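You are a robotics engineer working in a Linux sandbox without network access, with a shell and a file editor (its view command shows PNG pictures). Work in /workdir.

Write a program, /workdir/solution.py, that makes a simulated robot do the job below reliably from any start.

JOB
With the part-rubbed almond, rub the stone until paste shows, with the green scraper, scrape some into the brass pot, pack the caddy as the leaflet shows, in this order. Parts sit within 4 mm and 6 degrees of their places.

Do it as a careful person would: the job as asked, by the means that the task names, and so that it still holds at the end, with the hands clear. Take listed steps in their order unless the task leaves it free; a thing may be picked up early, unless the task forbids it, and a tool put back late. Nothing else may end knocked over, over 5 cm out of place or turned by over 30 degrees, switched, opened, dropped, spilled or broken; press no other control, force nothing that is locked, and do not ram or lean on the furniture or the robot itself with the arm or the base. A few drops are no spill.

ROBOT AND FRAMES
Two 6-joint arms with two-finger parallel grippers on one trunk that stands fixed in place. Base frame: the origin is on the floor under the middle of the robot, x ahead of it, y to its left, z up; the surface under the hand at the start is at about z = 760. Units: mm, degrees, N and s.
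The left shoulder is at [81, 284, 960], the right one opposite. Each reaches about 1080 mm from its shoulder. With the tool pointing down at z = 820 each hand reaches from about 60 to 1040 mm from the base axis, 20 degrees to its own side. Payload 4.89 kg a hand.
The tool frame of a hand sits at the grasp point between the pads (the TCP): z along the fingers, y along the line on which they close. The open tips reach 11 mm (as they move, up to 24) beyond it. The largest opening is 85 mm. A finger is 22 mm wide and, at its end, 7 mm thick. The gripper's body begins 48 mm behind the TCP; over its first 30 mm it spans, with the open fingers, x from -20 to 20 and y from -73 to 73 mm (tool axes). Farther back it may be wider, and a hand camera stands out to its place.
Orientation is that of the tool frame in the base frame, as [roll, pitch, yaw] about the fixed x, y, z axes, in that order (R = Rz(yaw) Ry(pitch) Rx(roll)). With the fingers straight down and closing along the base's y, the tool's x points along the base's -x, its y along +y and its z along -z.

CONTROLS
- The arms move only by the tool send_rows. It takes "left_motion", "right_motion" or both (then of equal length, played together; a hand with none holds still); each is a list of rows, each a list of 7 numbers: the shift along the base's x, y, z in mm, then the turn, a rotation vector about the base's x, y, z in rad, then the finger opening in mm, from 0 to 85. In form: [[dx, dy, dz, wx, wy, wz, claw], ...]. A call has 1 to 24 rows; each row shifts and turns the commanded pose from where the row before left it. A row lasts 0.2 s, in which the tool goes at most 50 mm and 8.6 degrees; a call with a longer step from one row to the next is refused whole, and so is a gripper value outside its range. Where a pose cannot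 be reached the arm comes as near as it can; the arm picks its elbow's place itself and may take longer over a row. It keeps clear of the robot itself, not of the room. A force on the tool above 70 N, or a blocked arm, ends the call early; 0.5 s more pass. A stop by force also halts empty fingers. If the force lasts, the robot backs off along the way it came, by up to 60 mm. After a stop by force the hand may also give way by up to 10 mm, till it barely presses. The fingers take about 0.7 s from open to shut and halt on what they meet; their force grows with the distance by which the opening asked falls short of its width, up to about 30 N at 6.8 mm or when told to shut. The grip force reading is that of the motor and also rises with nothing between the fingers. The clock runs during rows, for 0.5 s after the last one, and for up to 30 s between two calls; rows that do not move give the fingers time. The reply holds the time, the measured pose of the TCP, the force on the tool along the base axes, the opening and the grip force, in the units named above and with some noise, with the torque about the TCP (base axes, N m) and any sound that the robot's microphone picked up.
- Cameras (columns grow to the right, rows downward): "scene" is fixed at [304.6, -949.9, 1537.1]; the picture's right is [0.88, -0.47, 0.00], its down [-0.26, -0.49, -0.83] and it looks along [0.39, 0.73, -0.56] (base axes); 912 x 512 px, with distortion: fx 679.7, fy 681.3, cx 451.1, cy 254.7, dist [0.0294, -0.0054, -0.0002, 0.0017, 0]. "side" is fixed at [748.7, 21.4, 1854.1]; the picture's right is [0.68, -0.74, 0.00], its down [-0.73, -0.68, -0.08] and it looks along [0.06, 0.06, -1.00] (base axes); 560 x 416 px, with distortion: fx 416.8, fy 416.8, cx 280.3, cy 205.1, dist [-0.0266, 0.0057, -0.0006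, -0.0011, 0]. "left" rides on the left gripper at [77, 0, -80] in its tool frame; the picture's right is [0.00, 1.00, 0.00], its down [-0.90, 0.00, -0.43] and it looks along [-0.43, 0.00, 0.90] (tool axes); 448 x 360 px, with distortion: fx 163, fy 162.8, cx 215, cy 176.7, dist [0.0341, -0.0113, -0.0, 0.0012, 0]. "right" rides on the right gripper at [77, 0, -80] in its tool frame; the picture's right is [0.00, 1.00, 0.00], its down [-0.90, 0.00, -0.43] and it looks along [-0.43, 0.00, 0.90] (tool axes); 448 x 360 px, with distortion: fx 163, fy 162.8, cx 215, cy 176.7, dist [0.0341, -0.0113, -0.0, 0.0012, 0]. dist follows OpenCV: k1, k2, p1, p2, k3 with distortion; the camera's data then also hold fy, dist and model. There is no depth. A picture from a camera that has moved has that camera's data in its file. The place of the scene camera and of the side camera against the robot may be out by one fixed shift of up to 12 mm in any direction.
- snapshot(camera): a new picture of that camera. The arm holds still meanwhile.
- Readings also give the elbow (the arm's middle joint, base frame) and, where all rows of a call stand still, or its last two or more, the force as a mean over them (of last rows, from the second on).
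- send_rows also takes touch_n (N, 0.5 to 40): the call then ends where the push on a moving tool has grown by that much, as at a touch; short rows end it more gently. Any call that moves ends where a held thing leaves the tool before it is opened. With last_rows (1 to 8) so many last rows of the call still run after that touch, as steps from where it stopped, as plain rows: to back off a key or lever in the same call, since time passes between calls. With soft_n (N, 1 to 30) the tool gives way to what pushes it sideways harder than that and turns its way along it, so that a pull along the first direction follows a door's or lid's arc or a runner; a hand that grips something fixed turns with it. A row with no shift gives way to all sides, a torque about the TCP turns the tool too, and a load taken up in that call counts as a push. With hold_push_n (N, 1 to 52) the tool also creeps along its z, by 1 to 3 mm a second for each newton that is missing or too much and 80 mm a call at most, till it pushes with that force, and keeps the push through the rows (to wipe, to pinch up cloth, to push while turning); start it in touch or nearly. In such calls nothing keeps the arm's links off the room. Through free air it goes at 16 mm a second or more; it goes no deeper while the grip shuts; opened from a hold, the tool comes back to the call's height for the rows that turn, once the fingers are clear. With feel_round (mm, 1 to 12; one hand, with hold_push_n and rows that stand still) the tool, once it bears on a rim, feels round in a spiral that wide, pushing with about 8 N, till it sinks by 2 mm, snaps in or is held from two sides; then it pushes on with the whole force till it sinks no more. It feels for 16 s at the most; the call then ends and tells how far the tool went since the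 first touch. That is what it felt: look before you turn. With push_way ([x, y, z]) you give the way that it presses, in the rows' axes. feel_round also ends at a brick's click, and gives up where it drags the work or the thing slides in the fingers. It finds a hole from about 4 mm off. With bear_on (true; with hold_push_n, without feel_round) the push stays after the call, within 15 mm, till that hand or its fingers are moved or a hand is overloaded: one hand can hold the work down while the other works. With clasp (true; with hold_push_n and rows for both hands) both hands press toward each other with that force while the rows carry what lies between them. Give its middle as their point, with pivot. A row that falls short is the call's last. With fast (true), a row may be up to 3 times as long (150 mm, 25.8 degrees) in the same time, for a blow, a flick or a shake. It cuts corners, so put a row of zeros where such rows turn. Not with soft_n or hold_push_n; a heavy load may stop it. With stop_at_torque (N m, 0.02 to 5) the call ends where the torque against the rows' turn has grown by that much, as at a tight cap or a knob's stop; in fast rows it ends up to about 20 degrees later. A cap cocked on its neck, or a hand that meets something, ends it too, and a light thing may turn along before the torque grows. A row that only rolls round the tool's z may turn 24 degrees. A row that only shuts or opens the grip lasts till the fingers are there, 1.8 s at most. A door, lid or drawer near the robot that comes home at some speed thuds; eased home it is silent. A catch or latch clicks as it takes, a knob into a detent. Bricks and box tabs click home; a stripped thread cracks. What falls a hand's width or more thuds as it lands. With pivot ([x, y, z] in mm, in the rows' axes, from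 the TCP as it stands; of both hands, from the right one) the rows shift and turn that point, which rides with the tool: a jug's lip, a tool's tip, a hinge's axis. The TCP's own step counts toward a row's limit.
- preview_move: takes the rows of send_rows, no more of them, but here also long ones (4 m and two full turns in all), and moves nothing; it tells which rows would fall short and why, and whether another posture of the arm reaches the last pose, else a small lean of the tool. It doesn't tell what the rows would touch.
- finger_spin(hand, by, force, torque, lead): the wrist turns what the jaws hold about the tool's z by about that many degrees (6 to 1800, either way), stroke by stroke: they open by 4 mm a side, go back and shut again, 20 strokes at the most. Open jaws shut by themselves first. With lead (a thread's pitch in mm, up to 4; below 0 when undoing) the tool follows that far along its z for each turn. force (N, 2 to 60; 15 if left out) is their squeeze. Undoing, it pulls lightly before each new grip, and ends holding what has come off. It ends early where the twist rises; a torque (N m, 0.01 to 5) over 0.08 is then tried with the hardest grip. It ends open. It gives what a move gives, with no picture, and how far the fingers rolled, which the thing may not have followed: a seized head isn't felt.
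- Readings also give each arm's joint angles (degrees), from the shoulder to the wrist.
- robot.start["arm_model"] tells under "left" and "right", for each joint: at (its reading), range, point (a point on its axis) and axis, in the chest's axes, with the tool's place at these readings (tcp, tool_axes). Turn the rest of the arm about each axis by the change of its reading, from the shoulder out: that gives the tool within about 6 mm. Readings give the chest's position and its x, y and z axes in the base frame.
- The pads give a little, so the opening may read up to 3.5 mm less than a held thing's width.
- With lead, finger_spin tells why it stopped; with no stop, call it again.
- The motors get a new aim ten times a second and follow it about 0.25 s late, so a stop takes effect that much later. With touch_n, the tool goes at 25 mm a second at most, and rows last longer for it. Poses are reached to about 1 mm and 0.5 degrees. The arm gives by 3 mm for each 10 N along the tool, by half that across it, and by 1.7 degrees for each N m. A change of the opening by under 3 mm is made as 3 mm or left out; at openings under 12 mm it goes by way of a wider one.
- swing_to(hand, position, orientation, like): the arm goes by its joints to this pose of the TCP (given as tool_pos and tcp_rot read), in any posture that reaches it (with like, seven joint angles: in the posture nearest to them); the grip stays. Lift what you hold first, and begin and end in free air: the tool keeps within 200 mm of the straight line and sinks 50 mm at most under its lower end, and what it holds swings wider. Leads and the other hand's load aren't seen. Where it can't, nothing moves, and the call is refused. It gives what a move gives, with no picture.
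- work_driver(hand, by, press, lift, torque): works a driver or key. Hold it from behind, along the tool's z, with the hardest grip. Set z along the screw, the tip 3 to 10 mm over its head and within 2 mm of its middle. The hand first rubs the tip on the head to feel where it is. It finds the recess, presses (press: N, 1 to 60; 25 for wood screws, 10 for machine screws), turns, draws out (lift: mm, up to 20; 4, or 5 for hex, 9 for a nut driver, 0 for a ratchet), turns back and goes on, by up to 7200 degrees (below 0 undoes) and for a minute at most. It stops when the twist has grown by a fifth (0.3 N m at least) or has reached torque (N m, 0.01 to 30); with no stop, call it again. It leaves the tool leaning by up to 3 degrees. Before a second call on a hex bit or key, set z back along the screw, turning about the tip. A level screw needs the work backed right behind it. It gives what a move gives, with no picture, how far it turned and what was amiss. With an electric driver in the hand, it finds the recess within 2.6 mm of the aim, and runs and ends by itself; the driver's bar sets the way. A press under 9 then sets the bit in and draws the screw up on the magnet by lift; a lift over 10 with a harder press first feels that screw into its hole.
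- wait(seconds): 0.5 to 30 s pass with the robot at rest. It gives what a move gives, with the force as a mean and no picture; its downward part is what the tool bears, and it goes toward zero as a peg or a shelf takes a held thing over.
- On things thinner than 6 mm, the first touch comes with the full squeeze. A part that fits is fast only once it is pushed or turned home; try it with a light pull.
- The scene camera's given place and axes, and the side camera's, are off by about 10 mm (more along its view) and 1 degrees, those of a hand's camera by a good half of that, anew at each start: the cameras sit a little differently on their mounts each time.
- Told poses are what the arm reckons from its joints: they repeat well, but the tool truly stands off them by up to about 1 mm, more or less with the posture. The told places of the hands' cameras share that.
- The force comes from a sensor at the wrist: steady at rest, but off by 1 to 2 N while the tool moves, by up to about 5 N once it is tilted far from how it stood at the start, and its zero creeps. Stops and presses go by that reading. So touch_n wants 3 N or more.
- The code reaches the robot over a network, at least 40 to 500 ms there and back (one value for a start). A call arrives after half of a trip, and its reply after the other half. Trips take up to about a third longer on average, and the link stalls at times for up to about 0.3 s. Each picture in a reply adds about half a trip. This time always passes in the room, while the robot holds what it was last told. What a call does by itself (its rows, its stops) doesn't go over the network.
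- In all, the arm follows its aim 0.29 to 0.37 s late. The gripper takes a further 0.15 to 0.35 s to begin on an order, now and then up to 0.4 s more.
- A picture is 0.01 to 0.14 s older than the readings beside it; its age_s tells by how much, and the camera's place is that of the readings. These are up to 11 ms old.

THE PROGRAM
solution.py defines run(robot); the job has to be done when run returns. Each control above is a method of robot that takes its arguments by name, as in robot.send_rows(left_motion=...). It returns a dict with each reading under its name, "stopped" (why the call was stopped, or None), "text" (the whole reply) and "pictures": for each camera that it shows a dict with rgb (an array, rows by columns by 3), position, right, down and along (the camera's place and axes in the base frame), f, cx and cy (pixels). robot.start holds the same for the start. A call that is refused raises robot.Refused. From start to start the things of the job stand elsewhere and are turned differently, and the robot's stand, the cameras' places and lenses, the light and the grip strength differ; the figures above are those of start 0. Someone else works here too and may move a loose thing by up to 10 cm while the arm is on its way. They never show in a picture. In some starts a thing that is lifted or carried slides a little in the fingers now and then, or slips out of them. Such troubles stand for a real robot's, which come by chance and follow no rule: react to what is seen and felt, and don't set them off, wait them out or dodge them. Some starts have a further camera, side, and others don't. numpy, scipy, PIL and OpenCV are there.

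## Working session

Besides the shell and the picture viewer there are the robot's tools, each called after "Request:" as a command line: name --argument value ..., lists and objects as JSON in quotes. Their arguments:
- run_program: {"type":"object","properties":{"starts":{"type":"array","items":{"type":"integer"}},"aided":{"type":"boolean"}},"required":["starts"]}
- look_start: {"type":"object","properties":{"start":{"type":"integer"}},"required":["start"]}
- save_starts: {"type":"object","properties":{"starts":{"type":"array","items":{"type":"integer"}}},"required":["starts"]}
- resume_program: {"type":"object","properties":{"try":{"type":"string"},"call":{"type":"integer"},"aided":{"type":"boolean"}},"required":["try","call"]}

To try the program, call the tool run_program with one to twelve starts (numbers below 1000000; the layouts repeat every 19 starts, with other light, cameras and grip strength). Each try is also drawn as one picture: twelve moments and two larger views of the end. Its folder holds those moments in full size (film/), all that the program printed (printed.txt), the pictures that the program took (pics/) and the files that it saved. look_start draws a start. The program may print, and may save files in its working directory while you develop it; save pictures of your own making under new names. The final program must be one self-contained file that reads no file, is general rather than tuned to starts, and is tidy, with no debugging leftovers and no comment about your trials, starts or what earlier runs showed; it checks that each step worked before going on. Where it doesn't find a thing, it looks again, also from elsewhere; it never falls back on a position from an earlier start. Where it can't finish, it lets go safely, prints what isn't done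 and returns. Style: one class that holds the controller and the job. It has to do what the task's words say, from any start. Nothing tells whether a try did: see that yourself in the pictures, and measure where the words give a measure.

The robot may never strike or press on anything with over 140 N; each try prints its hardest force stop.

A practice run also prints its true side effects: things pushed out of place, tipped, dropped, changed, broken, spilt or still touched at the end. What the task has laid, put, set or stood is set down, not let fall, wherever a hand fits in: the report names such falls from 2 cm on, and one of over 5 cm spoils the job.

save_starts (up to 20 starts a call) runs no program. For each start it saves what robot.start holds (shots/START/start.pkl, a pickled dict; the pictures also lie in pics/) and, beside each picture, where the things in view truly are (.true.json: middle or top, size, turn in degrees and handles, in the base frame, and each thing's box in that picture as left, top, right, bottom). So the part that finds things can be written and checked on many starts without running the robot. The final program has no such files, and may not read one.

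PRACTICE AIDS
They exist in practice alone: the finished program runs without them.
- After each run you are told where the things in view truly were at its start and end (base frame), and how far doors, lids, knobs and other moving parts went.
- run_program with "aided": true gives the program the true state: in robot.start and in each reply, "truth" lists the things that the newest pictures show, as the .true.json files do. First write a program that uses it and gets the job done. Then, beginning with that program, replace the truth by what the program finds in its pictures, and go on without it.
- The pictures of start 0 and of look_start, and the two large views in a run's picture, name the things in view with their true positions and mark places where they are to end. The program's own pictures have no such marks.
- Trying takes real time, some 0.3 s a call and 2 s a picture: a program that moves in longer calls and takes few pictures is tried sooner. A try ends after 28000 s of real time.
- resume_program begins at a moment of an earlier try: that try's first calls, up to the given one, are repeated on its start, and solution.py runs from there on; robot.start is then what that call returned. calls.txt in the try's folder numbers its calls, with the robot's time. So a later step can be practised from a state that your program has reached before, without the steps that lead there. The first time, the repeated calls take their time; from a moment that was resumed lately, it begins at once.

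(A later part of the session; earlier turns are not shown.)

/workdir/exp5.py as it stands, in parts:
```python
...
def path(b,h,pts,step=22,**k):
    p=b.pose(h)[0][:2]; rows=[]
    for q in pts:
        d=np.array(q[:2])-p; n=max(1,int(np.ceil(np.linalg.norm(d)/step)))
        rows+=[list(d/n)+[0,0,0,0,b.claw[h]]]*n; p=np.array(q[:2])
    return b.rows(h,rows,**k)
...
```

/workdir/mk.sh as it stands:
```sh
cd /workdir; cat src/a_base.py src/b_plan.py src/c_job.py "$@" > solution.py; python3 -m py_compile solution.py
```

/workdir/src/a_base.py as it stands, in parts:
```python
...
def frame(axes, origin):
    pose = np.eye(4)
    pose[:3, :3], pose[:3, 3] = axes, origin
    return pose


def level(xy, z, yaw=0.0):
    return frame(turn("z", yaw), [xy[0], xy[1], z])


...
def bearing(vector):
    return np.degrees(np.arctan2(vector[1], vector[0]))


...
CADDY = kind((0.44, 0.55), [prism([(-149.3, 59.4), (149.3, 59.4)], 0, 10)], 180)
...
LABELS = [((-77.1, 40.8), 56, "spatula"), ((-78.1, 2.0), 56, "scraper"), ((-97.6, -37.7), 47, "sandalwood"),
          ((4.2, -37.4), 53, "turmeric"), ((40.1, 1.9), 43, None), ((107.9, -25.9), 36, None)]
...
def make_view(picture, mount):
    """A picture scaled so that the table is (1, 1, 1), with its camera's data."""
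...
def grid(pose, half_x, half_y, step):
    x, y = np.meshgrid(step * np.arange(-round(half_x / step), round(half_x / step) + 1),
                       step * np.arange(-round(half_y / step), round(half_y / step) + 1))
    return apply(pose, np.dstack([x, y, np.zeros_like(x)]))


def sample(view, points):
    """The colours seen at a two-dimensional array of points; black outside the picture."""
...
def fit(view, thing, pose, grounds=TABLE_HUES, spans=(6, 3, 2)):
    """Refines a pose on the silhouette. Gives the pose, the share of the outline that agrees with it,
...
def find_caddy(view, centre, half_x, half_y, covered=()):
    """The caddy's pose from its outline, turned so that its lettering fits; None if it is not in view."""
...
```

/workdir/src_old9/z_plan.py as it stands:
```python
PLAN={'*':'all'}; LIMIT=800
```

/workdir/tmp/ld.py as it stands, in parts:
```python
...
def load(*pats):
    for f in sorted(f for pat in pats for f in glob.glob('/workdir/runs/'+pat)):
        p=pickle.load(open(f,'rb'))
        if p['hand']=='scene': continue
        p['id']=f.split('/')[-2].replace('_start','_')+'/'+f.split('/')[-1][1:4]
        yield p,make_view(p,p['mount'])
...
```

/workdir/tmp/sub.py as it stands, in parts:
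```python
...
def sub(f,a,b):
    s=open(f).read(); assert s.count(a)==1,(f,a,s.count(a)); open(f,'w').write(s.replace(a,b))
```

```bash
cd /workdir && sed -n 330,730p src/c_job.py
```

```text
            roll = self.scraper_roll(pose) if name == "scraper" and name in self.homes and self.setbacks else 0
            if roll and apart(pose, self.homes[name]) < 15:
                self.turn_scraper(pose, roll)
            elif roll or plan is None or pose[2, 3] > TABLE_Z + 1:
                self.retrieve(name, pose, planner)
            else:
                hand, grip = plan
                self.hover(hand, name, pose @ grip, 14)
                if not self.still_there(hand, PARTS[name], pose, 0.4, 3.8):
                    continue
                if self.take(hand, name, pose, grip, 2.5):
                    self.homes[name] = pose
                    return hand
                self.retrieve(name, pose, planner)
        raise RuntimeError(f"the {name} cannot be taken as it lies")

    def retrieve(self, name, pose, planner):
        """Takes a part that lies awkwardly, in any way that works, back to where it lay free.
        It is turned there if only that suits the hand or the planner."""
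        part, home = PARTS[name], self.homes.get(name, pose)
        axes = (home if part.period else pose)[:3, :3]
        homes = sorted((frame(turn("z", yaw) @ axes, home[:3, 3]) for yaw in (0, 180, 25, -25)),
                       key=lambda home: planner(home) is None)
        changes = [level((share * part.radius, 0), 0) if part.period else level((0, 0), 0, 130 * share)
                   for share in (0, -0.45, 0.2, -0.7, 0.5)]
        heights = (pose[2, 3], TABLE_Z) if self.on_table(pose) else (WALL_Z, BOARD_Z, TABLE_Z + 3)
        for change, height in product(changes, heights):
            pose = raised(pose, height - pose[2, 3])
            plans = [(home, *plan) for home in homes if (plan := plan_grip(name, pose, home))]
            home, hand, grip = plans[0] if plans else (None, None, None)
            if hand and reaches(hand, pose @ change @ grip):
                self.hover(hand, name, raised(pose @ change @ grip, WALL_Z + 4 - height), 6 if part.period else 18)
                if self.take(hand, name, pose, change @ grip, part.height - part.tips + 2):
                    self.homes[name] = home
                    return self.set_down(hand)
        raise RuntimeError(f"the fingers cannot get at the {name}")

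    def turn_scraper(self, pose, roll):
        """Passes the scraper from the left hand to the right one, which holds it a quarter turn farther round."""
        meeting, back = level(pose[:2, 3], TABLE_Z + 45, 0 if roll > 0 else 180), level((-36, 0), 0)
        given, taken = (meeting @ rolled(PARTS["scraper"], angle * np.sign(roll)) for angle in (-45, 45))
        giver = plan_grip("scraper", pose @ back, given @ back, ("left",))
        taker = plan_grip("scraper", taken, self.homes["scraper"], ("right",))
        if giver and taker:
            self.hover("left", "scraper", pose @ back @ giver[1], 14)
            if self.take("left", "scraper", pose, back @ giver[1], 2.5):
                self.travel("left", given @ self.held["left"][1])
                self.cross("right", taken @ raised(taker[1], 28), 30)
                self.move("right", taken @ taker[1], pace=4)
                if self.take("right", "scraper", taken, taker[1], 2.5):
                    self.let_go("left")
                    return self.set_down("right")
        raise RuntimeError("the scraper cannot be turned over")

    def hover(self, hand, name, pose, play):
        """Brings the fingers above a grip, opened by `play` more than the part is wide."""
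        part = PARTS[name]
        over = raised(pose, max(part.height, 18) - part.tips + 8)
        self.travel(hand, over, part.width + play)
        self.settle(hand, over)

    def take(self, hand, name, pose, grip, slack):
        """Lowers the open fingers to within `slack` of the grip and shuts them; tells whether they have the part."""
        part, wide = PARTS[name], self.claw[hand]
        if self.feel(hand, pose @ grip, 4):
            if self.pose(hand)[2, 3] > (pose @ grip)[2, 3] + slack:
                return False
            self.move(hand, raised(self.pose(hand), 1))
        for opening in (part.shut, max(part.shut - 1.5, 0)):
            self.grip(hand, opening)
            if self.grips(hand, part.width):
                inside = np.linalg.inv(grip)
                inside[[0, 2], 3] = (np.linalg.inv(self.pose(hand)) @ pose)[[0, 2], 3]
                self.held[hand] = (name, np.linalg.inv(inside))
                return True
            self.grip(hand, wide)
        return False

    def lower(self, hand, goal, rise, beyond=6, force=3):
        """Lowers the held part from `rise` above the goal until it bears; tells how high above it that is."""
        pose = goal @ self.held[hand][1]
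        self.settle(hand, raised(pose, rise))
        self.feel(hand, raised(self.pose(hand), -rise - beyond), force=force)
        return self.pose(hand)[2, 3] - pose[2, 3]

    def let_go(self, hand):
        """Opens the fingers and draws them up along the part's sides."""
        self.grip(hand, PARTS[self.forget_load(hand)].width + 9)
        closing = self.pose(hand)[:3, 1]
        up = [0, 0, 1] - closing[2] * closing
        self.move(hand, moved(self.pose(hand), 30 * up / up[2]), pace=10)

    def set_down(self, hand):
        """Lays the held part back on the table."""
        name, grip = self.held[hand]
        self.travel(hand, raised(self.homes[name] @ grip, 25))
        high = self.lower(hand, self.homes[name], 25, 14)
        if high > 6:    # it may hang askew in the fingers
            self.lower(hand, self.homes[name], high + 2, 0, 8)
        self.let_go(hand)

    # -------------------------------------------------------------- rubbing

    def rub(self):
        """Rubs the almond to and fro on the steadied stone and leaves it beside the rubbed patch."""
        plan = self.plan_rubbing()
        if self.rubs_left <= RUBS - LEAST_RUBS and (plan is None or self.setbacks > 6):
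            self.rubs_left = 0      # the scraper will show whether that was enough
            return
        if plan is None:
            raise RuntimeError("the almond does not lie within reach on the stone")
        hand = plan.hand
        self.steady(hand, nest_pose(plan.patch, plan.heading, plan.lean), plan.hold, NEST_GAP + 8)
        face = self.feel_stone(hand, nest_pose(self.see_almond(plan), plan.heading, plan.lean))
        self.patch = plan.patch - self.places["stone"][:3, 3]
        bout, idle, first = max(4 - abs(plan.lean) // 3, 1), 0, self.view
        while self.rubs_left:
            if stone_creep(first, self.view, self.places["stone"]) > 5:
                raise RuntimeError("the stone creeps away under the fingertips")
            rubs = min(self.rubs_left, bout)
            rubbed = self.rub_bout(plan, face, rubs, plan.aside if rubs == self.rubs_left else plan.patch)
            drift = np.linalg.norm(self.places["almond"][:3, 3] - self.see_almond(plan))
            if rubbed and drift < 8:
                self.rubs_left -= rubbed
            elif (idle := idle + 1) == 3:
                raise RuntimeError("the almond does not stay between the fingertips")
            bout = min(2 * bout, 14) if rubbed == rubs and drift < 3 else (bout + 1) // 2
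        self.release_stone()

    def plan_rubbing(self):
        """A plan, or None. Where the stone stands too far off for a good hold, it is first drawn a little nearer."""
        stone = self.locate_stone()
        for swing in (50, -50):
            if self.places["almond"] is None:
                hand = self.nearer_hand(stone)
                view = self.look(hand, stone[:3, 3], outward(hand, stone[:3, 3]) + swing, 150)
                self.places["almond"] = measure(view, ALMOND, stone, 50, STONE_HUES, 0.4)
        almond = self.places["almond"]
        if almond is None:
            return None
        plan = plan_rub(stone, self.edge, almond)
        if plan.worth < (8 if self.patch is None else -2) and len(self.slides) < 3:
            view = self.look(self.nearer_hand(stone), stone[:3, 3] - [120, 0, 0], 0, 280)
            options = [(plan.worth, plan.worth, None)]
            for shift in free_shifts(view, stone):
                worth = plan_rub(moved(stone, shift), self.edge, moved(almond, shift)).worth
                options.append((worth - 0.05 * np.linalg.norm(shift), worth, shift))
            worth, shift = best(options)
            if worth < 3 and not self.room_made:
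                self.make_room()
                return self.plan_rubbing()
            if shift is not None:
                self.slide_stone(shift)
                return self.plan_rubbing()
        return plan if plan.hand else None

    def make_room(self):
        """Slides the caddy a little toward the robot, out of the stone's way."""
        caddy, self.room_made = self.locate_caddy(), True
        hand, spot = self.nearer_hand(caddy), apply(caddy, (4, -6, BOARD_Z - TABLE_Z))
        if room_for_caddy(self.look(hand, spot - [80, 0, 0], 0, 280), caddy, CADDY_SHIFT):
            self.press(hand, tool_pose(spot, 0, 30, FINGERTIP), [CADDY_SHIFT / 12] * 12)
            self.locate_caddy()

    def slide_stone(self, shift):
        """Slides the stone in its plate under the fingertips, which stay clear of the almond."""
        stone, almond, hand = self.places["stone"], self.places["almond"], self.nearer_hand(self.places["stone"])
        near_side = 180 + wrap(bearing(shift), 180)
        spots = [stone[:3, 3] + radius * way(near_side) for radius in (38, 0, -20)]
        spot = max(spots, key=lambda spot: 0 if almond is None else min(np.linalg.norm(spot - almond[:3, 3]), 33))
        self.slides.append(stone)
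        self.press(hand, tool_pose(spot, outward(hand, spot), 30, FINGERTIP), [shift / 18] * 18)
        self.places["stone"] = moved(stone, shift)

    def return_stone(self):
        for _ in range(3):
            if not self.slides or apart(self.locate_stone(), self.slides[0]) < 15:
                return
            self.slide_stone((self.slides[0] - self.places["stone"])[:3, 3])
        raise RuntimeError("the stone does not go along with the fingertips")

    def press(self, hand, pose, steps=()):
        """Presses the fingertips down at this pose and plays the steps; without steps the push stays."""
        self.travel(hand, raised(pose, 12), HOLD_GAP)
        zero = np.clip(self.force(hand)[2], -4, 4)
        if not self.feel(hand, raised(pose, -6), 3) or abs(self.pose(hand)[2, 3] - pose[2, 3]) > 4:
            raise RuntimeError("the fingertips did not come down at the height they should")
        self.send(hand, [np.zeros(3)] * 6 + list(steps), hold_push_n=float(zero + (11 if steps else 15)),
                  push_way=[0, 0, -1], bear_on=not steps)

    def steady(self, hand, work, hold, opening=None):
        """The hand waits beside its work while the other one comes to hold the stone down."""
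        self.waiting = waiting_pose(hand, work, hold)
        self.travel(hand, self.waiting, opening)
        self.steadying = OTHER[hand]
        self.press(self.steadying, hold)

    def release_stone(self):
        holder, self.steadying = self.steadying, None
        if holder:
            self.cross(OTHER[holder], self.waiting, None, STONE_Z + 22)
            self.park(holder)

    def see_almond(self, plan):
        """Where the almond is, seen from just above it."""
        hand, last = plan.hand, self.places["almond"][:3, 3]
        self.cross(hand, raised(nest_pose(last, plan.heading, plan.lean), 35), NEST_GAP + 8, STONE_Z + 10)
        self.view = self.snap(hand)
        almond = measure(self.view, ALMOND, level(last, STONE_Z), 40, STONE_HUES)
        if (almond is None or np.linalg.norm(almond[:3, 3] - last) > 16
                or abs(wrap(bearing(almond[:, 0]) - plan.heading, 180)) > 20):
            raise RuntimeError("the almond does not lie as it was left")
        self.places["almond"] = almond
        return almond[:3, 3]

    def feel_stone(self, hand, nest):
        """The height at which the fingertips touch the stone beside the almond, away from the other hand."""
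        middle = self.places["stone"]
        beside = max((moved(nest, side * 23 * nest[:3, 1]) for side in (-1, 1)),
                     key=lambda pose: (-max(apart(pose, middle), 38), apart(pose, self.pose(OTHER[hand]))))
        self.claw[hand] = NEST_GAP + 4
        self.move(hand, raised(beside, 20), raised(beside, 6), pace=15)
        if not self.feel(hand, raised(beside, -8), 1.5) or abs(self.pose(hand)[2, 3] - nest[2, 3] + 2.5) > 2.5:
            raise RuntimeError("the stone's face is not where it should be")
        face = self.lowest(hand, self.pose(hand))
        self.move(hand, raised(beside, 15))
        return face

    def nest_almond(self, hand, nest, face):
        """Narrows the fingertips over the almond's flanks. They must not stop wider than asked,
        or they go on to squeeze at the first touch and snap off it."""
        self.claw[hand] = NEST_GAP + 8
        self.move(hand, raised(nest, 12), pace=12)
        self.settle(hand, raised(nest, 12))
        free = self.force(hand)
        self.feel(hand, self.at_height(hand, self.pose(hand), face + 4.8), 3)
        for gap in NEST_GAP + np.array([0, 0.3, -0.2, 0.15, 0.45, -0.1, 0.4, -0.3]):
            self.grip(hand, gap)
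            if self.readings[hand + "_finger_gap"] < gap:
                return free
            self.grip(hand, gap + 7)
        self.grip(hand, NEST_GAP)
        return free

    def rub_bout(self, plan, face, rubs, end):
        """Presses the almond on the stone, rubs it on the patch and slides it to the end point.
        Tells in how many of the rubs it was felt to bear the push."""
        hand, start = plan.hand, self.places["almond"][:3, 3]
        nest, ahead, across = nest_pose(start, plan.heading, plan.lean), way(plan.heading), way(plan.heading + 90)
        free = self.nest_almond(hand, nest, face)

        def pressed(point, gain):
            """The pose abreast of a point at the height that gives the rubbing force, the fingertips off the stone."""
            deeper = gain * np.clip(RUB_FORCE - (self.force(hand) - free)[2], -3, 4)
            return self.at_height(hand, moved(nest, across * ((point - start) @ across)),
                                  max(self.lowest(hand, self.pose(hand)) - deeper, face + 1.2))

        for _ in range(4):
            if (self.force(hand) - free)[2] < 1.5:
                self.move(hand, pressed(start, 0.3))
        if self.lowest(hand, self.pose(hand)) > face + 5.3:
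            raise RuntimeError("the fingertips stand on top of the almond")
        self.move(hand, pressed(start, 0.25), pressed(plan.patch, 0.25), pace=5)
        rubbed, creep = 0, 0.25 * plan.lean * ahead     # under leaning fingers the almond creeps on in each rub
        for count in range(rubs):
            along = np.clip((plan.patch - start) @ ahead, -2, 2) * ahead
            steps = np.outer(np.diff(RUB_SWING * np.sin(np.linspace(0, 8 * np.pi, 25))), across) + (along - creep) / 24
            steps[0] += (pressed(plan.patch, 0.2) - self.pose(hand))[:3, 3]
            nest, start = moved(nest, along - creep), start + along
            if not self.send(hand, steps) and np.linalg.norm(self.force(hand) - free) > 1.5:
                rubbed += 1
            if rubbed < count:
                break
        left_at = start + across * (((end if rubbed == rubs else plan.patch) - start) @ across)
        self.move(hand, pressed(left_at, 0.2), pace=5)
        self.places["almond"] = level(left_at, STONE_Z, plan.heading)
        self.grip(hand, NEST_GAP + 8)
        self.move(hand, raised(self.pose(hand), 12))
        return rubbed

    # -------------------------------------------------------------- scraping

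    def fill_pot(self):
        """Scrapes and wipes until a good dab lies in the pot; rubs more where the stone yields too little."""
        if self.rubs_left:
            self.rub()
        self.locate_stone()
        self.locate("pot", lambda pose: plan_grip("pot", pose))
        hand = self.pick("scraper", plan_scraper_grip)
        for _ in range(2):
            self.scrape(hand)
            for wipes_left in (3, 2, 1, 0):
                pot = self.locate("pot", lambda pose: (hand, tool_pose(np.zeros(3), 0)))
                if not wipes_left or not paste_on_blade(self.view, self.held_scraper(hand)):
                    break
                self.wipe_into_pot(hand, pot)
            dab = paste_in_pot(self.view, pot)
            if dab > GOOD_DAB:
                break
        self.set_down(hand)
        if dab < LEAST_DAB:
            self.rubs_left = RUBS // 2
            raise RuntimeError("too little paste has come into the pot")

    def held_scraper(self, hand):
        """The scraper's pose, checked in the hand's last picture."""
        scraper = self.pose(hand) @ np.linalg.inv(self.held[hand][1])
        if not lies_in_hand(self.view, scraper):
            raise RuntimeError("the scraper has tipped in the fingers")
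        return scraper

    def scrape(self, hand):
        """Pushes the blade's edge over the rubbed patch, lane by lane."""
        stone = self.locate_stone()
        self.held_scraper(hand)
        plan = plan_scrape(hand, self.held[hand][1], stone, self.edge, stone[:3, 3] + self.patch, self.places["almond"],
                           [swing for swing in (0, 15, 30, 45) if swing not in self.failed_swings])
        if plan is None:
            self.failed_swings = []
            raise RuntimeError("the blade cannot get at the rubbed patch")
        swing, strokes, hold = plan
        self.failed_swings.append(swing)
        self.steady(hand, strokes[0][0], hold)
        lifted = []
        for first, last in strokes:
            self.move(hand, *lifted, raised(first, 20), raised(first, 12), pace=25)
            if not self.feel(hand, raised(first, -12)):
                raise RuntimeError("the blade did not meet the stone")
            self.send(hand, [[0, 0, -0.6]] + [(last - first)[:3, 3] / 10] * 10 + [np.zeros(3)])
            lifted = [raised(last, 20)]
        self.failed_swings.pop()
        self.release_stone()

    def wipe_into_pot(self, hand, pot):
        """Draws the blade's edge backward over the pot's floor."""
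        heading = outward(hand, pot[:3, 3]) + 15 * SIDE[hand]
        ahead = way(heading)
        start = blade_pose(self.held[hand][1], [*pot[:2, 3], POT_FLOOR_Z] - 12 * ahead, heading, 58)
        self.travel(hand, raised(start, 34))
        if not self.still_there(hand, PARTS["pot"], pot, 0.15, 7):
            return
        if not self.feel(hand, raised(start, -10), 2.5) or abs(self.pose(hand)[2, 3] - start[2, 3]) > 9:
            raise RuntimeError("the blade did not meet the pot's floor")
        up, still = np.array([0, 0, 2.5]), np.zeros(3)
        stroke = [still] + [2.4 * ahead] * 5 + [still, 2 * up, -12 * ahead, still, -up, -up]
        self.send(hand, [-0.3 * up] + (stroke * 6)[1:-2])
        self.move(hand, raised(start, 42), pace=15)

    # -------------------------------------------------------------- packing

    def pack(self, name):
        if self.setbacks:
            self.locate_caddy()
        if name not in self.places or apart(self.places[name], self.slot(name)) > 25 or not self.check(name):
            self.put_in(self.pick(name, lambda pose: plan_grip(name, pose, self.slot(name))), name)
            if not self.check(name):
                raise RuntimeError(f"the {name} does not sit in its place")
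        self.packed.append(name)

    def put_in(self, hand, name):
        """Lowers the held part into its place, feeling round a little where it bears too high."""
        part, grip = PARTS[name], self.held[hand][1]

        def goal():
            return self.slot(name) if part.period else frame(self.homes[name][:3, :3], self.slot(name)[:3, 3])

        for _ in range(3):
            self.see_slot(hand, name, heading_and_tilt(hand, goal() @ grip)[0], 30 if part.radius > 30 else 0)
            if not reaches(hand, goal() @ grip):
                raise RuntimeError("the caddy has gone out of this hand's reach")
            self.travel(hand, raised(goal() @ grip, part.wall + 12))
            if self.still_there(hand, CADDY, self.places["caddy"], 0.08, 10):
                break
        high, place = self.lower(hand, goal(), part.wall + 12), goal()
        if high > 3:
            for shift in ((2, 0), (-2, 0), (0, 2), (0, -2)):
                self.move(hand, raised(self.pose(hand), 3))
                if self.lower(hand, goal() @ level(shift, 0), high + 3) < high - 2.5:
                    break
            else:
                self.move(hand, raised(self.pose(hand), 3))
                self.lower(hand, place, high + 3, 1, 7)
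        self.let_go(hand)

    def check(self, name):
        """Whether the part sits in its place, as seen from above; in doubt, the caddy is looked for anew."""
        hand = min(SIDE, key=lambda hand: apart(self.pose(hand), self.slot(name)))
        heading = heading_and_tilt(hand, self.pose(hand))[0]
        if sits(self.look(hand, self.slot(name)[:3, 3], heading, 165), name, self.places["caddy"]):
            return True
        caddy = self.locate_caddy()
        view = self.look(hand, self.slot(name)[:3, 3], wrap(bearing(caddy[:, 0]) + 90, 180))
        exact = refine_caddy(view, caddy, self.packed + [name])
        return sits(view, name, caddy if exact is None else exact)


def run(robot):
    Job(robot).run()
```

```bash
cd /workdir && cat src/z_dbg.py src/z_plan.py tmp/ld.py tmp/sub.py; cat runs/064_start204/pics/008_left.json; head -30 runs/064_start204/calls.txt
```

```text
import pickle as _pk
NM={'pot':'brass pot','lid':'pot lid','nutmeg':'nutmeg','turmeric':'turmeric root','sandalwood':'sandalwood stick','scraper':'green scraper','spatula':'face-pack spatula','caddy':'teak caddy','stone':'rubbing stone','almond':'part-rubbed almond'}
np.set_printoptions(precision=1,suppress=True,linewidth=200)
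_log=open('log.txt','w')
def LOG(*a): print(*a,file=_log,flush=True)
class Spy:
    def __init__(s,r):
        s.r=r; s.start=r.start; s.Refused=r.Refused; s.T={}; s.n=0; s.clock=0; s.note(r.start)
    def note(s,r):
        tr=r.get('truth'); s.clock=r.get('clock',s.clock)
        if tr:
            for t in (tr['things'] if isinstance(tr,dict) else tr): s.T[t['name']]=t
        return r
    def send_rows(s,**k):
        s.n+=1; r=s.note(s.r.send_rows(**k))
        odd=[x for x in r if 'reach' in x]
        if odd or (r['stopped'] and 'as much as' not in r['stopped']): LOG('  !!',s.n,odd,r['stopped'])
        if getattr(s,'verbose',0):
            h='left' if 'left_motion' in k else 'right'; LOG('    ',s.n,r[h+'_tool_pos'],r[h+'_wrist_force'],r[h+'_finger_gap'],r[h+'_gripper_force'],'touch' if r['stopped'] else '')
        return r
    def snapshot(s,camera):
        import sys
        s.n+=1; r=s.note(s.r.snapshot(camera=camera)); j=s.job
        names=[]; f=sys._getframe(2)
        while f: names.append(f.f_code.co_name); f=f.f_back
        tag=[n for n in names if n not in('look','near','search','w','<listcomp>','guesses','snap','_still','still_there')][0]
        p=dict(r['pictures'][camera]); p.update(truth=dict(s.T),mount=j.mount.get(camera),places=dict(j.places),held=j.held.get(camera),packed=list(j.packed),tool=j.pose(camera) if camera in SIDE else None,hand=camera)
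        _pk.dump(p,open(f'v{s.n:03d}_{tag}.pkl','wb'))
        return r
def _wrap(name):
    f=getattr(Job,name)
    def w(s,*a,**k):
        R=s.robot; v=getattr(R,'verbose',0)
        if name in('rub','fill_pot','pack','scrape','wipe_into_pot','set_down','steady','pick','slide_stone','retrieve','make_room','turn_scraper'): LOG(f'[{R.n} t{R.clock:.0f}]',name,[x for x in a if isinstance(x,(str,tuple))])
        if name in('rub','fill_pot','pack'): _pk.dump({x:y for x,y in s.__dict__.items() if x not in('robot','readings','wide_views','view')},open(f's{R.n:03d}.pkl','wb'))
        if name in('rub_bout','scrape','wipe_into_pot','lower','slide_stone','take','feel_stone','press'): R.verbose=1
        def rel(n,P,t=None):
            t=R.T.get(NM[n]); 
            if t is None or P is None: return 'n/a'
            return f"{n} off {apply(np.linalg.inv(P),t['centre'])[:2]} yaw {wrap(t['yaw']-bearing(P[:,0])):.1f} foot {t['foot_top_z'][0]-P[2,3]:.1f} tilt {t['tilt']}"
        if name in('lower','scrape','wipe_into_pot'): n,g=s.held[a[0]]; LOG('  in hand',rel(n,s.pose(a[0])@np.linalg.inv(g)))
        try: r=f(s,*a,**k)
        except RuntimeError as e:
            if name in('rub','fill_pot','pack','survey'): LOG('  FAIL',R.n,e)
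            raise
        finally: R.verbose=v
        if name=='search': LOG('  found',R.n,rel(a[0],r), rel('almond',s.places['almond']) if a[0]=='stone' else '')
        if name=='see_almond': LOG('  ',rel('almond',s.places['almond']),r[:2],'left',s.rubs_left)
        if name=='calibrate': LOG('  mount',a[0],s.mount[a[0]],rel('caddy',s.places['caddy']))
        if name=='see_slot': LOG('  ',R.n,rel('caddy',s.places['caddy']))
        if name=='plan_rubbing' and r: LOG('  plan',r.hand,r.lean,'%.0f %.0f'%(r.heading,r.worth),s.places['stone'][:2,3])
        if name in('check','take'): LOG('  ',name,r)
        if name=='lower': LOG('  high %.1f'%r)
        if name=='pack' and 'teak caddy' in R.T:
            c=R.T['teak caddy']; x,y,z=PARTS[a[0]].slot; LOG('  PACKED',rel(a[0],level(c['centre'],760,c['yaw'])@level((x,y),z)))
        return r
    setattr(Job,name,w)
for _n in 'survey rub fill_pot pack scrape wipe_into_pot set_down steady pick search see_almond calibrate see_slot lower rub_bout slide_stone plan_rubbing take retrieve check make_room feel_stone press turn_scraper'.split(): _wrap(_n)
_st=Job.still_there
def _still(s,hand,thing,*a):
    ok=_st(s,hand,thing,*a)
    if not ok: LOG('   still False',[n for n in PARTS if PARTS[n] is thing] or 'caddy')
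    return ok
Job.still_there=_still
def _wf(name):
    f=globals()[name]
    def w(*a): r=f(*a); LOG('  ',name,r); return r
    globals()[name]=w
for _n in('paste_in_pot','paste_on_blade','sits'): _wf(_n)
CADS={0: [707.0, 11.0], 1: [758.0, -52.0], 2: [608.0, -102.0], 3: [659.0, -120.0], 4: [613.0, -37.0], 5: [628.0, -182.0], 6: [604.0, -221.0], 7: [655.0, -200.0], 8: [676.0, -18.0], 9: [686.0, -113.0], 10: [616.0, -126.0], 11: [603.0, -62.0], 12: [561.0, -224.0], 13: [643.0, -166.0], 14: [675.0, -73.0], 15: [673.0, -91.0], 16: [709.0, -25.0], 17: [582.0, -246.0], 18: [720.0, -129.0]}
def run(robot):
    spy=Spy(robot); spy.job=job=Job(spy)
    if 'teak caddy' not in spy.T: return job.run()
    lay=min(CADS,key=lambda i:np.linalg.norm(np.array(CADS[i])-spy.T['teak caddy']['centre'][:2])); mode=PLAN.get(lay,PLAN.get('*')); LOG('layout',lay,mode)
    global RUBS,LEAST_DAB,GOOD_DAB,LEAST_RUBS
    if mode=='all': return job.run()
    if callable(mode): job.attempt("survey",job.survey); return mode(job,spy)
    if mode!='pack': RUBS=job.rubs_left=abs(mode); LEAST_DAB,GOOD_DAB,LEAST_RUBS=4,6,2
    if mode!='pack' and mode<0: return job.run()
    steps=[job.survey]
    if mode=='pack': steps+=[lambda n=n:job.pack(n) for n in PARTS]
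    else: job.rubs_left=mode; steps+=[job.rub,job.fill_pot,job.return_stone]
    fails=0
    for st in steps:
        for _ in range(4):
            if spy.clock>LIMIT: break
            try: st(); break
            except (RuntimeError,robot.Refused) as e:
                print('trouble',spy.n,e); job.clear_hands()
    job.clear_hands()
def rubonly(job,spy):
    job.attempt('rub',job.rub); job.clear_hands()
def side(job,spy):
    for ang in (72,-72,75):
      try:
        sl=frame(turn('x',ang),(0,0,58)); job.setbacks=1
        hand=job.pick('scraper',lambda pose: plan_grip('scraper',pose,pose@sl))
        goal=job.homes['scraper']@sl; g=job.held[hand][1]
        job.move(hand,raised(job.pose(hand),70),goal@g,pace=15); job.forget_load(hand); job.grip(hand,20)
        p=job.pose(hand); job.move(hand,moved(p,-40*p[:3,2]),raised(moved(p,-40*p[:3,2]),60)); job.clear_hands(); job.locate('scraper',plan_scraper_grip)
        t=spy.T['green scraper']; print('dropped',spy.n,t['centre'],t['yaw'],t['tilt'])
        if t['tilt']<5: continue
        job.attempt('x',lambda:(setattr(job,'setbacks',1),job.pick('scraper',plan_scraper_grip)))
      except RuntimeError as e: print(e)
      job.clear_hands(); job.locate('scraper',plan_scraper_grip)
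      t=spy.T['green scraper']; print('after',spy.n,t['centre'],t['yaw'],t['tilt']); break
def lefty(job,spy):
    global plan_scraper_grip,LEAST_DAB,GOOD_DAB,LEAST_RUBS,RUBS
    plan_scraper_grip=lambda pose: plan_grip("scraper", pose, None, ("left",), (180,))
    RUBS=job.rubs_left=8; LEAST_DAB,GOOD_DAB,LEAST_RUBS=4,6,2
    job.attempt('rub',job.rub)
    for k in range(2):
        try: job.fill_pot(); break
        except RuntimeError as e: print(spy.n,e); job.clear_hands()
def nut(job,spy):
    job.attempt('n',lambda:job.pack('nutmeg')); side(job,spy)
PLAN={0:lefty,8:side,4:side,6:side,12:side}; LIMIT=800
import sys,pickle,glob; sys.path.insert(0,'/workdir'); sys.path.insert(0,'/workdir/tmp')
from solution import *
from mont import mont
def load(*pats):
    for f in sorted(f for pat in pats for f in glob.glob('/workdir/runs/'+pat)):
        p=pickle.load(open(f,'rb'))
        if p['hand']=='scene': continue
        p['id']=f.split('/')[-2].replace('_start','_')+'/'+f.split('/')[-1][1:4]
        yield p,make_view(p,p['mount'])
def tp(p,n,z=None):
    t=p['truth'][NM[n]]; return level(t['centre'],t['foot_top_z'][0] if z is None else z,t.get('yaw') or 0)
def rect(v,P,hx,hy,st): return np.clip(sample(v,grid(P,hx,hy,st))*[155,172,200],0,255).astype(np.uint8)[::-1,:,::-1].copy()
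A,B,C,D=['/workdir/src/'+x for x in('a_base.py','b_plan.py','c_job.py','z_dbg.py')]
def sub(f,a,b):
    s=open(f).read(); assert s.count(a)==1,(f,a,s.count(a)); open(f,'w').write(s.replace(a,b))
{"position": [659.8, -78.3, 935.4], "right": [-0.0193, 0.9998, -0.0047], "down": [0.9054, 0.0195, 0.4243], "along": [0.4242, 0.004, -0.9056], "f": 163.0, "cx": 215.0, "cy": 176.7, "fy": 162.8, "dist": [0.0341, -0.0113, -0.0, 0.0012, 0], "model": "radial", "age_s": 0.045}1 2.8 s send_rows
2 5.2 s send_rows
3 5.3 s snapshot
4 8.8 s send_rows
5 13.2 s send_rows
6 13.4 s snapshot
7 16.6 s send_rows
8 16.8 s snapshot
9 19.4 s send_rows
10 19.6 s snapshot
11 23.4 s send_rows
12 23.6 s snapshot
13 28.1 s send_rows
14 31.7 s send_rows
15 31.9 s snapshot
16 35.1 s send_rows
17 35.3 s snapshot
18 38.0 s send_rows
19 38.1 s snapshot
20 42.0 s send_rows
21 42.1 s snapshot
22 45.9 s send_rows
23 49.5 s send_rows
24 49.6 s snapshot
25 53.1 s send_rows
26 57.3 s send_rows
27 57.5 s snapshot
28 60.8 s send_rows
29 60.9 s snapshot
30 63.6 s send_rows
```

```bash
cd /workdir && cat tmp/mont.py; cat > tmp/c204.py <<'E'
import sys,json,glob; sys.path.insert(0,'/workdir'); sys.path.insert(0,'/workdir/tmp')
from solution import *
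from PIL import Image
from mont import mont
np.set_printoptions(precision=2,suppress=True,linewidth=200)
def pic(f):
    p=json.load(open(f[:-4]+'.json')); p['rgb']=np.array(Image.open(f).convert('RGB')); return p
if __name__=='__main__':
    fs=sorted(glob.glob('runs/064_start204/pics/*.png'))[4:13]
    ims=[cv2.imread(f) for f in fs]
    cv2.imwrite('tmp/m204.png',np.vstack([np.hstack(ims[i:i+3]) for i in (0,3,6)]))
E
python3 tmp/c204.py
```

```text
import cv2,numpy as np,sys
def mont(files,cols,out,scale=1.0):
    ims=[cv2.imread(f) if isinstance(f,str) else f for f in files]
    ims=[cv2.resize(i,None,fx=scale,fy=scale,interpolation=cv2.INTER_CUBIC if scale>1 else cv2.INTER_AREA) for i in ims]
    h=max(i.shape[0] for i in ims); w=max(i.shape[1] for i in ims)
    rows=(len(ims)+cols-1)//cols
    M=np.zeros((h*rows,w*cols,3),np.uint8)
    for k,i in enumerate(ims):
        M[k//cols*h:k//cols*h+i.shape[0],k%cols*w:k%cols*w+i.shape[1]]=i
    cv2.imwrite(out,M)
if __name__=='__main__':
    mont(sys.argv[4:],int(sys.argv[2]),sys.argv[1],float(sys.argv[3]))
```

View /workdir/tmp/m204.png

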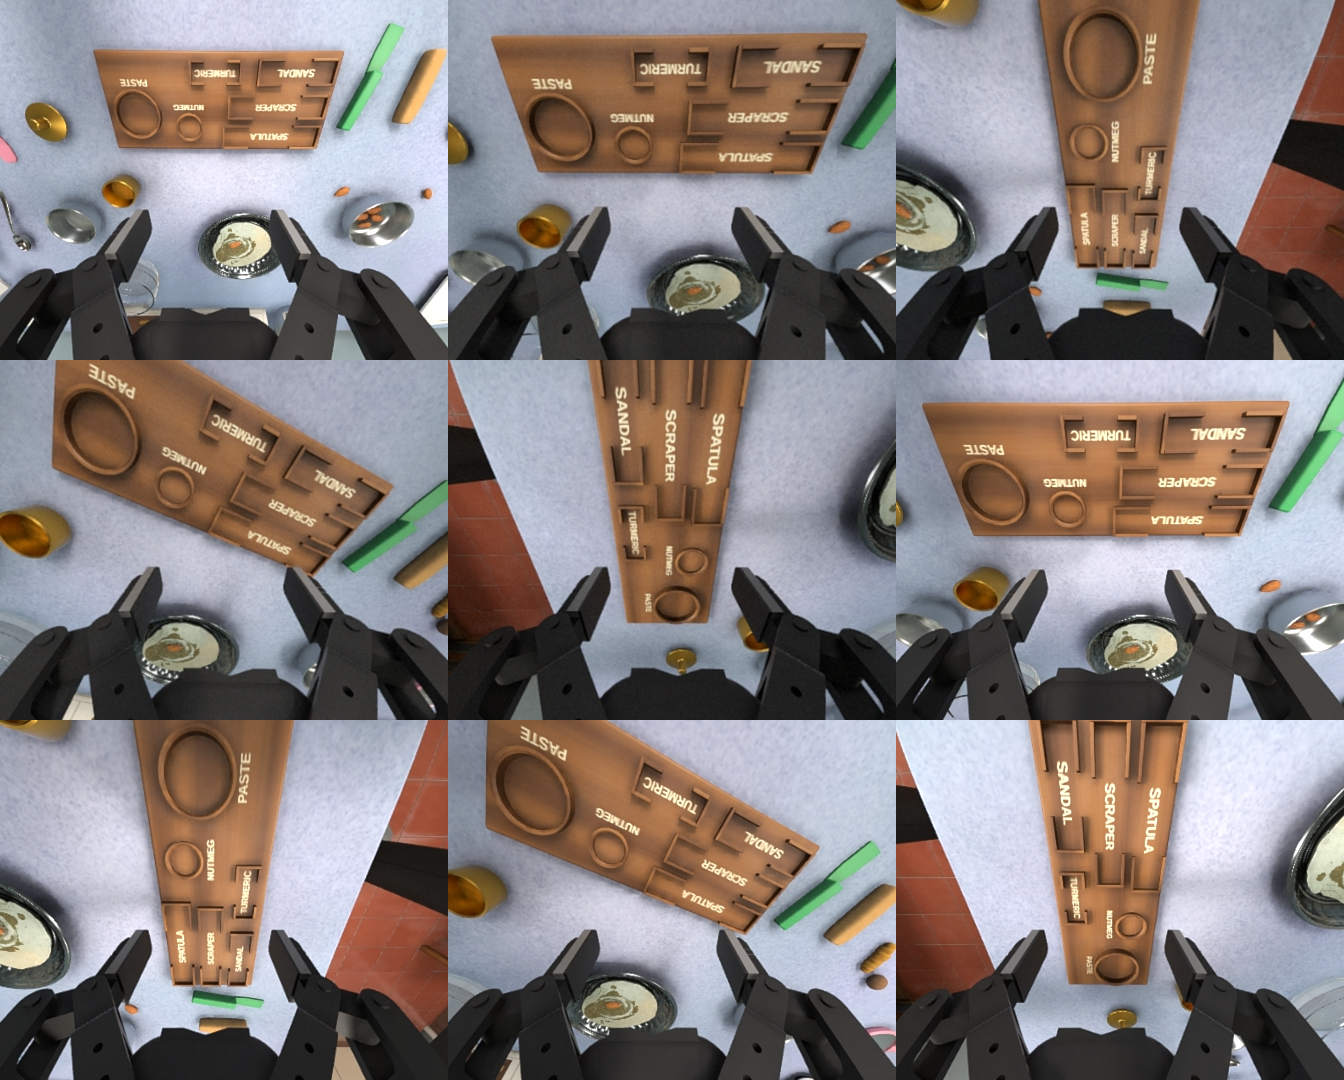

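```bash
cd /workdir && cat > tmp/c204b.py <<'E'
from c204 import *
fs=sorted(glob.glob('runs/064_start204/pics/*.png'))[4:13]
V=[make_view(pic(f),np.zeros(6)) for f in fs]
caddy=find_caddy(V[0],level((675,-73),760),300,300); print(caddy[:3,3],bearing(caddy[:,0]))
for f,v in zip(fs[1:],V[1:]):
    pose=fit(v,CADDY,caddy,spans=(20,10,8))[0]
    out=[]
    for number,(middle,length,cover) in enumerate(LABELS):
        place=pose@level(middle,10)
        for extra in (10,10,10,3.5,3.5):
            points = grid(place, length / 2 + extra, 4.5 + extra, 0.5)
            rgb = sample(v, points) + 0.01
            wood = (rgb[..., 0] > 1.28 * rgb[..., 2]) & (rgb[..., 0] > 1.05 * rgb[..., 1])
            pale = rgb[..., 2] / rgb[..., 0]
            ink = np.clip(pale - np.percentile(pale, 30) - 0.025, 0, None) * wood
            place = frame(place[:3, :3], np.tensordot(ink, points, 2) / ink.sum())
        out.append('%.3f/%.3f rb%.2f rg%.2f'%(wood.mean(),ink.mean(),(rgb[...,0]/rgb[...,2]).min(),(rgb[...,0]/rgb[...,1]).min()))
    raw=pic(f)['rgb']; print(f[-13:],(raw[180,224]/v.rgb[180,224]).round(),out)
E
python3 tmp/c204b.py
```

```text
[675.81 -78.04 760.  ] -89.21136655265857
/008_left.png [151. 159. 174.] ['1.000/0.072 rb1.53 rg1.15', '1.000/0.065 rb1.49 rg1.13', '1.000/0.047 rb1.44 rg1.12', '1.000/0.053 rb1.43 rg1.11', '1.000/0.069 rb1.49 rg1.14', '1.000/0.062 rb1.52 rg1.15']
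/010_left.png [173. 178. 194.] ['1.000/0.067 rb1.47 rg1.11', '1.000/0.061 rb1.42 rg1.11', '1.000/0.043 rb1.42 rg1.11', '1.000/0.045 rb1.44 rg1.11', '1.000/0.064 rb1.37 rg1.07', '1.000/0.051 rb1.46 rg1.12']
/013_left.png [158. 167. 183.] ['1.000/0.071 rb1.52 rg1.15', '1.000/0.063 rb1.51 rg1.14', '1.000/0.047 rb1.44 rg1.12', '1.000/0.052 rb1.45 rg1.12', '1.000/0.062 rb1.47 rg1.12', '0.973/0.058 rb1.00 rg1.00']
/015_left.png [160. 165. 182.] ['1.000/0.074 rb1.41 rg1.08', '1.000/0.073 rb1.40 rg1.08', '1.000/0.057 rb1.38 rg1.07', '1.000/0.066 rb1.49 rg1.12', '1.000/0.077 rb1.49 rg1.12', '1.000/0.068 rb1.55 rg1.15']
019_right.png [165. 170. 186.] ['0.951/0.075 rb1.28 rg1.03', '0.940/0.064 rb1.32 rg1.03', '0.930/0.047 rb1.27 rg1.03', '0.939/0.052 rb1.27 rg1.03', '0.980/0.072 rb1.32 rg1.03', '1.000/0.060 rb1.37 rg1.04']
022_right.png [199. 203. 221.] ['0.938/0.073 rb1.29 rg1.02', '0.959/0.066 rb1.31 rg1.03', '0.964/0.050 rb1.26 rg1.02', '0.965/0.047 rb1.27 rg1.02', '0.958/0.059 rb1.22 rg1.02', '1.000/0.047 rb1.40 rg1.07']
024_right.png [177. 184. 200.] ['1.000/0.075 rb1.34 rg1.05', '0.999/0.068 rb1.33 rg1.04', '0.995/0.050 rb1.30 rg1.04', '0.989/0.056 rb1.29 rg1.04', '0.998/0.062 rb1.33 rg1.04', '0.988/0.056 rb1.00 rg1.00']
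027_right.png [172. 178. 196.] ['0.892/0.062 rb1.22 rg1.03', '0.909/0.065 rb1.25 rg1.03', '0.914/0.050 rb1.23 rg1.03', '0.985/0.067 rb1.30 rg1.03', '0.979/0.080 rb1.25 rg1.03', '1.000/0.059 rb1.54 rg1.14']
```

```bash
cd /workdir && cat > tmp/e.py <<'E'
from sub import *
sub(A,"""            wood = (rgb[..., 0] > 1.28 * rgb[..., 2]) & (rgb[..., 0] > 1.05 * rgb[..., 1])
""","""            wood = ndimage.binary_fill_holes((rgb[..., 0] > 1.28 * rgb[..., 2]) & (rgb[..., 0] > 1.05 * rgb[..., 1]))
""")
E
(cd tmp && python3 e.py) && sh mk.sh; ls shots | tr '\n' ' '; cat > tmp/expo.py <<'E'
from c204 import *
import re
rows=[]
def stat(f):
    p=pic(f); v=make_view(p,np.zeros(6)); raw=p['rgb'].astype(float)
    tab=np.median((raw/np.maximum(v.rgb,1e-6)).reshape(-1,3),axis=0)
    g=cv2.cvtColor(p['rgb'],cv2.COLOR_RGB2GRAY).astype(np.float32)
    body=raw[325:355,190:250]
    noise=(g-cv2.GaussianBlur(g,(0,0),2))[325:355,190:250].std()
    gy=np.abs(np.diff(g[295:320,200:240],axis=0)); sharp=np.median(gy.max(0)/np.maximum(np.ptp(g[295:320,200:240],axis=0),1))
    return tab,body.mean(),noise,sharp
fs={}
for d in glob.glob('runs/*_start*'): fs[int(d.split('start')[1])]=d
for d in glob.glob('shots/*'): fs[int(d.split('/')[1])]=d
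for s,d in sorted(fs.items()):
    for h in('left','right'):
        f=glob.glob(d+'/pics/000_%s.png'%h)
        if f:
            t,b,n,sh=stat(f[0]); rows.append((s,h=='right',*t,np.log(t[0]/t[1]),np.log(t[1]/t[2]),b,n,sh))
R=np.array(rows); np.save('tmp/expo.npy',R)
for i,n in zip(range(2,10),'R G B rg gb body noise sharp'.split()):
    o=np.argsort(R[:,i]); print(n,np.percentile(R[:,i],[0,5,50,95,100]),'lo',[(int(R[k,0]),'LR'[int(R[k,1])]) for k in o[:4]],'hi',[(int(R[k,0]),'LR'[int(R[k,1])]) for k in o[::-1][:4]])
print(R[R[:,0]==204]); print(len(R))
E
python3 tmp/expo.py
```

```text
0 1 10 11 12 13 14 15 16 17 18 2 3 4 5 6 7 8 9 R [102.33 126.35 153.92 183.77 194.26] lo [(116, 'R'), (50, 'R'), (48, 'R'), (112, 'R')] hi [(35, 'L'), (6, 'L'), (17, 'L'), (58, 'L')]
G [108.79 140.56 166.74 199.61 216.04] lo [(116, 'R'), (48, 'R'), (50, 'R'), (12, 'R')] hi [(115, 'L'), (6, 'L'), (35, 'L'), (17, 'L')]
B [125.59 160.87 192.07 234.93 252.07] lo [(116, 'R'), (48, 'R'), (12, 'R'), (101, 'R')] hi [(115, 'L'), (45, 'L'), (6, 'L'), (58, 'L')]
rg [-0.2  -0.14 -0.09 -0.04 -0.02] lo [(45, 'L'), (7, 'L'), (2, 'L'), (115, 'L')] hi [(40, 'R'), (47, 'L'), (25, 'L'), (45, 'R')]
gb [-0.22 -0.19 -0.14 -0.09 -0.06] lo [(106, 'R'), (45, 'L'), (118, 'L'), (118, 'R')] hi [(102, 'R'), (113, 'R'), (43, 'R'), (102, 'L')]
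body [ 20.53  27.86  40.97 126.84 161.05] lo [(116, 'R'), (107, 'R'), (40, 'R'), (53, 'L')] hi [(206, 'R'), (53, 'R'), (203, 'L'), (11, 'L')]
noise [ 0.65  0.74  1.89 15.53 21.43] lo [(40, 'R'), (118, 'L'), (37, 'L'), (53, 'L')] hi [(43, 'R'), (118, 'R'), (6, 'R'), (109, 'R')]
sharp [0.17 0.3  0.46 0.74 0.89] lo [(128, 'L'), (110, 'L'), (205, 'L'), (43, 'L')] hi [(116, 'L'), (101, 'R'), (118, 'R'), (13, 'R')]
[[204.     0.   179.   189.15 208.34  -0.06  -0.1   50.29   1.45   0.31]
 [204.     1.   184.94 192.32 211.99  -0.04  -0.1   48.15   0.76   0.54]]
140
```

```bash
cd /workdir && ls runs/064_start205 runs/064_start205/film; cat runs/064_start205/printed.txt; ls runs/064_start205/pics | grep png | tr '\n' ' '
```

```text
runs/064_start205:
calls.txt
film
film.png
pics
printed.txt
solution.py

runs/064_start205/film:
00_0s.png
01_42s.png
02_68s.png
03_102s.png
04_159s.png
05_234s.png
06_299s.png
07_413s.png
08_574s.png
09_744s.png
10_826s.png
11_946s.png
Trying to pack the pot: the pot cannot be taken as it lies
Done.
000_left.png 000_right.png 000_scene.png 000_side.png 003_right.png 008_left.png 010_left.png 013_left.png 015_left.png 019_right.png 022_right.png 024_right.png 027_right.png 030_right.png 038_right.png 062_right.png 091_right.png 122_right.png 145_right.png 165_right.png 171_right.png 174_right.png 176_right.png 178_right.png 180_right.png 182_right.png 187_right.png 193_right.png 214_right.png 216_right.png 224_right.png 226_right.png 234_right.png 236_right.png 244_right.png 255_right.png 257_right.png 275_right.png 277_right.png 294_right.png 298_right.png 316_right.png 318_right.png 333_right.png 336_right.png 339_right.png 354_right.png 357_right.png 373_right.png 377_right.png 382_right.png 384_right.png 391_right.png 393_right.png 395_right.png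 399_right.png 404_right.png 406_right.png 413_right.png 416_left.png 418_left.png 423_left.png 430_left.png 432_left.png 440_left.png 442_left.png 444_left.png 449_left.png 455_left.png 457_left.png 463_left.png 465_left.png 467_left.png 469_left.png 474_left.png 477_left.png 483_left.png 485_left.png 488_left.png 493_left.png 495_left.png 503_left.png 506_right.png 510_right.png 516_right.png 518_right.png 526_right.png 
```

Request:
save_starts --starts '[300,301,302,303,304,305,306,307,308,309,310,311,312,313,314,315,316,317,318,319]'

```text
shots/300: start.pkl, pics/000_scene.true.json, pics/000_right.true.json, pics/000_left.true.json, pics/000_side.true.json
shots/301: start.pkl, pics/000_scene.true.json, pics/000_right.true.json, pics/000_left.true.json, pics/000_side.true.json
shots/302: start.pkl, pics/000_scene.true.json, pics/000_right.true.json, pics/000_left.true.json, pics/000_side.true.json
shots/303: start.pkl, pics/000_scene.true.json, pics/000_right.true.json, pics/000_left.true.json, pics/000_side.true.json
shots/304: start.pkl, pics/000_scene.true.json, pics/000_right.true.json, pics/000_left.true.json, pics/000_side.true.json
shots/305: start.pkl, pics/000_scene.true.json, pics/000_right.true.json, pics/000_left.true.json, pics/000_side.true.json
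shots/306: start.pkl, pics/000_scene.true.json, pics/000_right.true.json, pics/000_left.true.json, pics/000_side.true.json
shots/307: start.pkl, pics/000_scene.true.json, pics/000_right.true.json, pics/000_left.true.json, pics/000_side.true.json
shots/308: start.pkl, pics/000_scene.true.json, pics/000_right.true.json, pics/000_left.true.json, pics/000_side.true.json
shots/309: start.pkl, pics/000_scene.true.json, pics/000_right.true.json, pics/000_left.true.json, pics/000_side.true.json
shots/310: start.pkl, pics/000_scene.true.json, pics/000_right.true.json, pics/000_left.true.json, pics/000_side.true.json
shots/311: start.pkl, pics/000_scene.true.json, pics/000_right.true.json, pics/000_left.true.json, pics/000_side.true.json
shots/312: start.pkl, pics/000_scene.true.json, pics/000_right.true.json, pics/000_left.true.json, pics/000_side.true.json
shots/313: start.pkl, pics/000_scene.true.json, pics/000_right.true.json, pics/000_left.true.json, pics/000_side.true.json
shots/314: start.pkl, pics/000_scene.true.json, pics/000_right.true.json, pics/000_left.true.json, pics/000_side.true.json
shots/315: start.pkl, pics/000_scene.true.json, pics/000_right.true.json, pics/000_left.true.json, pics/000_side.true.json
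shots/316: start.pkl, pics/000_scene.true.json, pics/000_right.true.json, pics/000_left.true.json, pics/000_side.true.json
shots/317: start.pkl, pics/000_scene.true.json, pics/000_right.true.json, pics/000_left.true.json, pics/000_side.true.json
shots/318: start.pkl, pics/000_scene.true.json, pics/000_right.true.json, pics/000_left.true.json, pics/000_side.true.json
shots/319: start.pkl, pics/000_scene.true.json, pics/000_right.true.json, pics/000_left.true.json, pics/000_side.true.json
```

```bash
cd /workdir && cd runs/064_start205/pics && python3 /workdir/tmp/mont.py /workdir/tmp/m205.png 4 0.9 244_right.png 255_right.png 257_right.png 275_right.png 277_right.png 294_right.png 298_right.png 316_right.png 318_right.png 333_right.png 336_right.png 339_right.png 354_right.png 357_right.png 373_right.png 377_right.png; sed -n 225,275p ../calls.txt | tr '\n' ';'
```

```text
225 569.9 s send_rows;226 573.6 s send_rows;227 574.9 s send_rows;228 576.4 s send_rows;229 577.6 s send_rows;230 579.4 s send_rows;231 579.5 s snapshot;232 581.2 s send_rows;233 581.3 s snapshot;234 583.1 s send_rows;235 585.5 s send_rows;236 586.9 s send_rows;237 587.8 s send_rows;238 590.6 s send_rows;239 591.6 s send_rows;240 593.8 s send_rows;241 595.1 s send_rows;242 596.6 s send_rows;243 597.5 s send_rows;244 601.3 s send_rows;245 602.5 s send_rows;246 604.0 s send_rows;247 605.2 s send_rows;248 606.3 s send_rows;249 606.4 s snapshot;250 608.1 s send_rows;251 609.0 s send_rows;252 609.9 s send_rows;253 610.0 s snapshot;254 611.8 s send_rows;255 614.2 s send_rows;256 615.5 s send_rows;257 616.4 s send_rows;258 617.3 s send_rows;259 620.2 s send_rows;260 621.1 s send_rows;261 623.1 s send_rows;262 624.4 s send_rows;263 625.9 s send_rows;264 626.9 s send_rows;265 630.7 s send_rows;266 632.0 s send_rows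;267 633.5 s send_rows;268 634.8 s send_rows;269 635.9 s send_rows;270 636.0 s snapshot;271 637.7 s send_rows;272 637.7 s snapshot;273 639.5 s send_rows;274 641.9 s send_rows;275 643.2 s send_rows;
```

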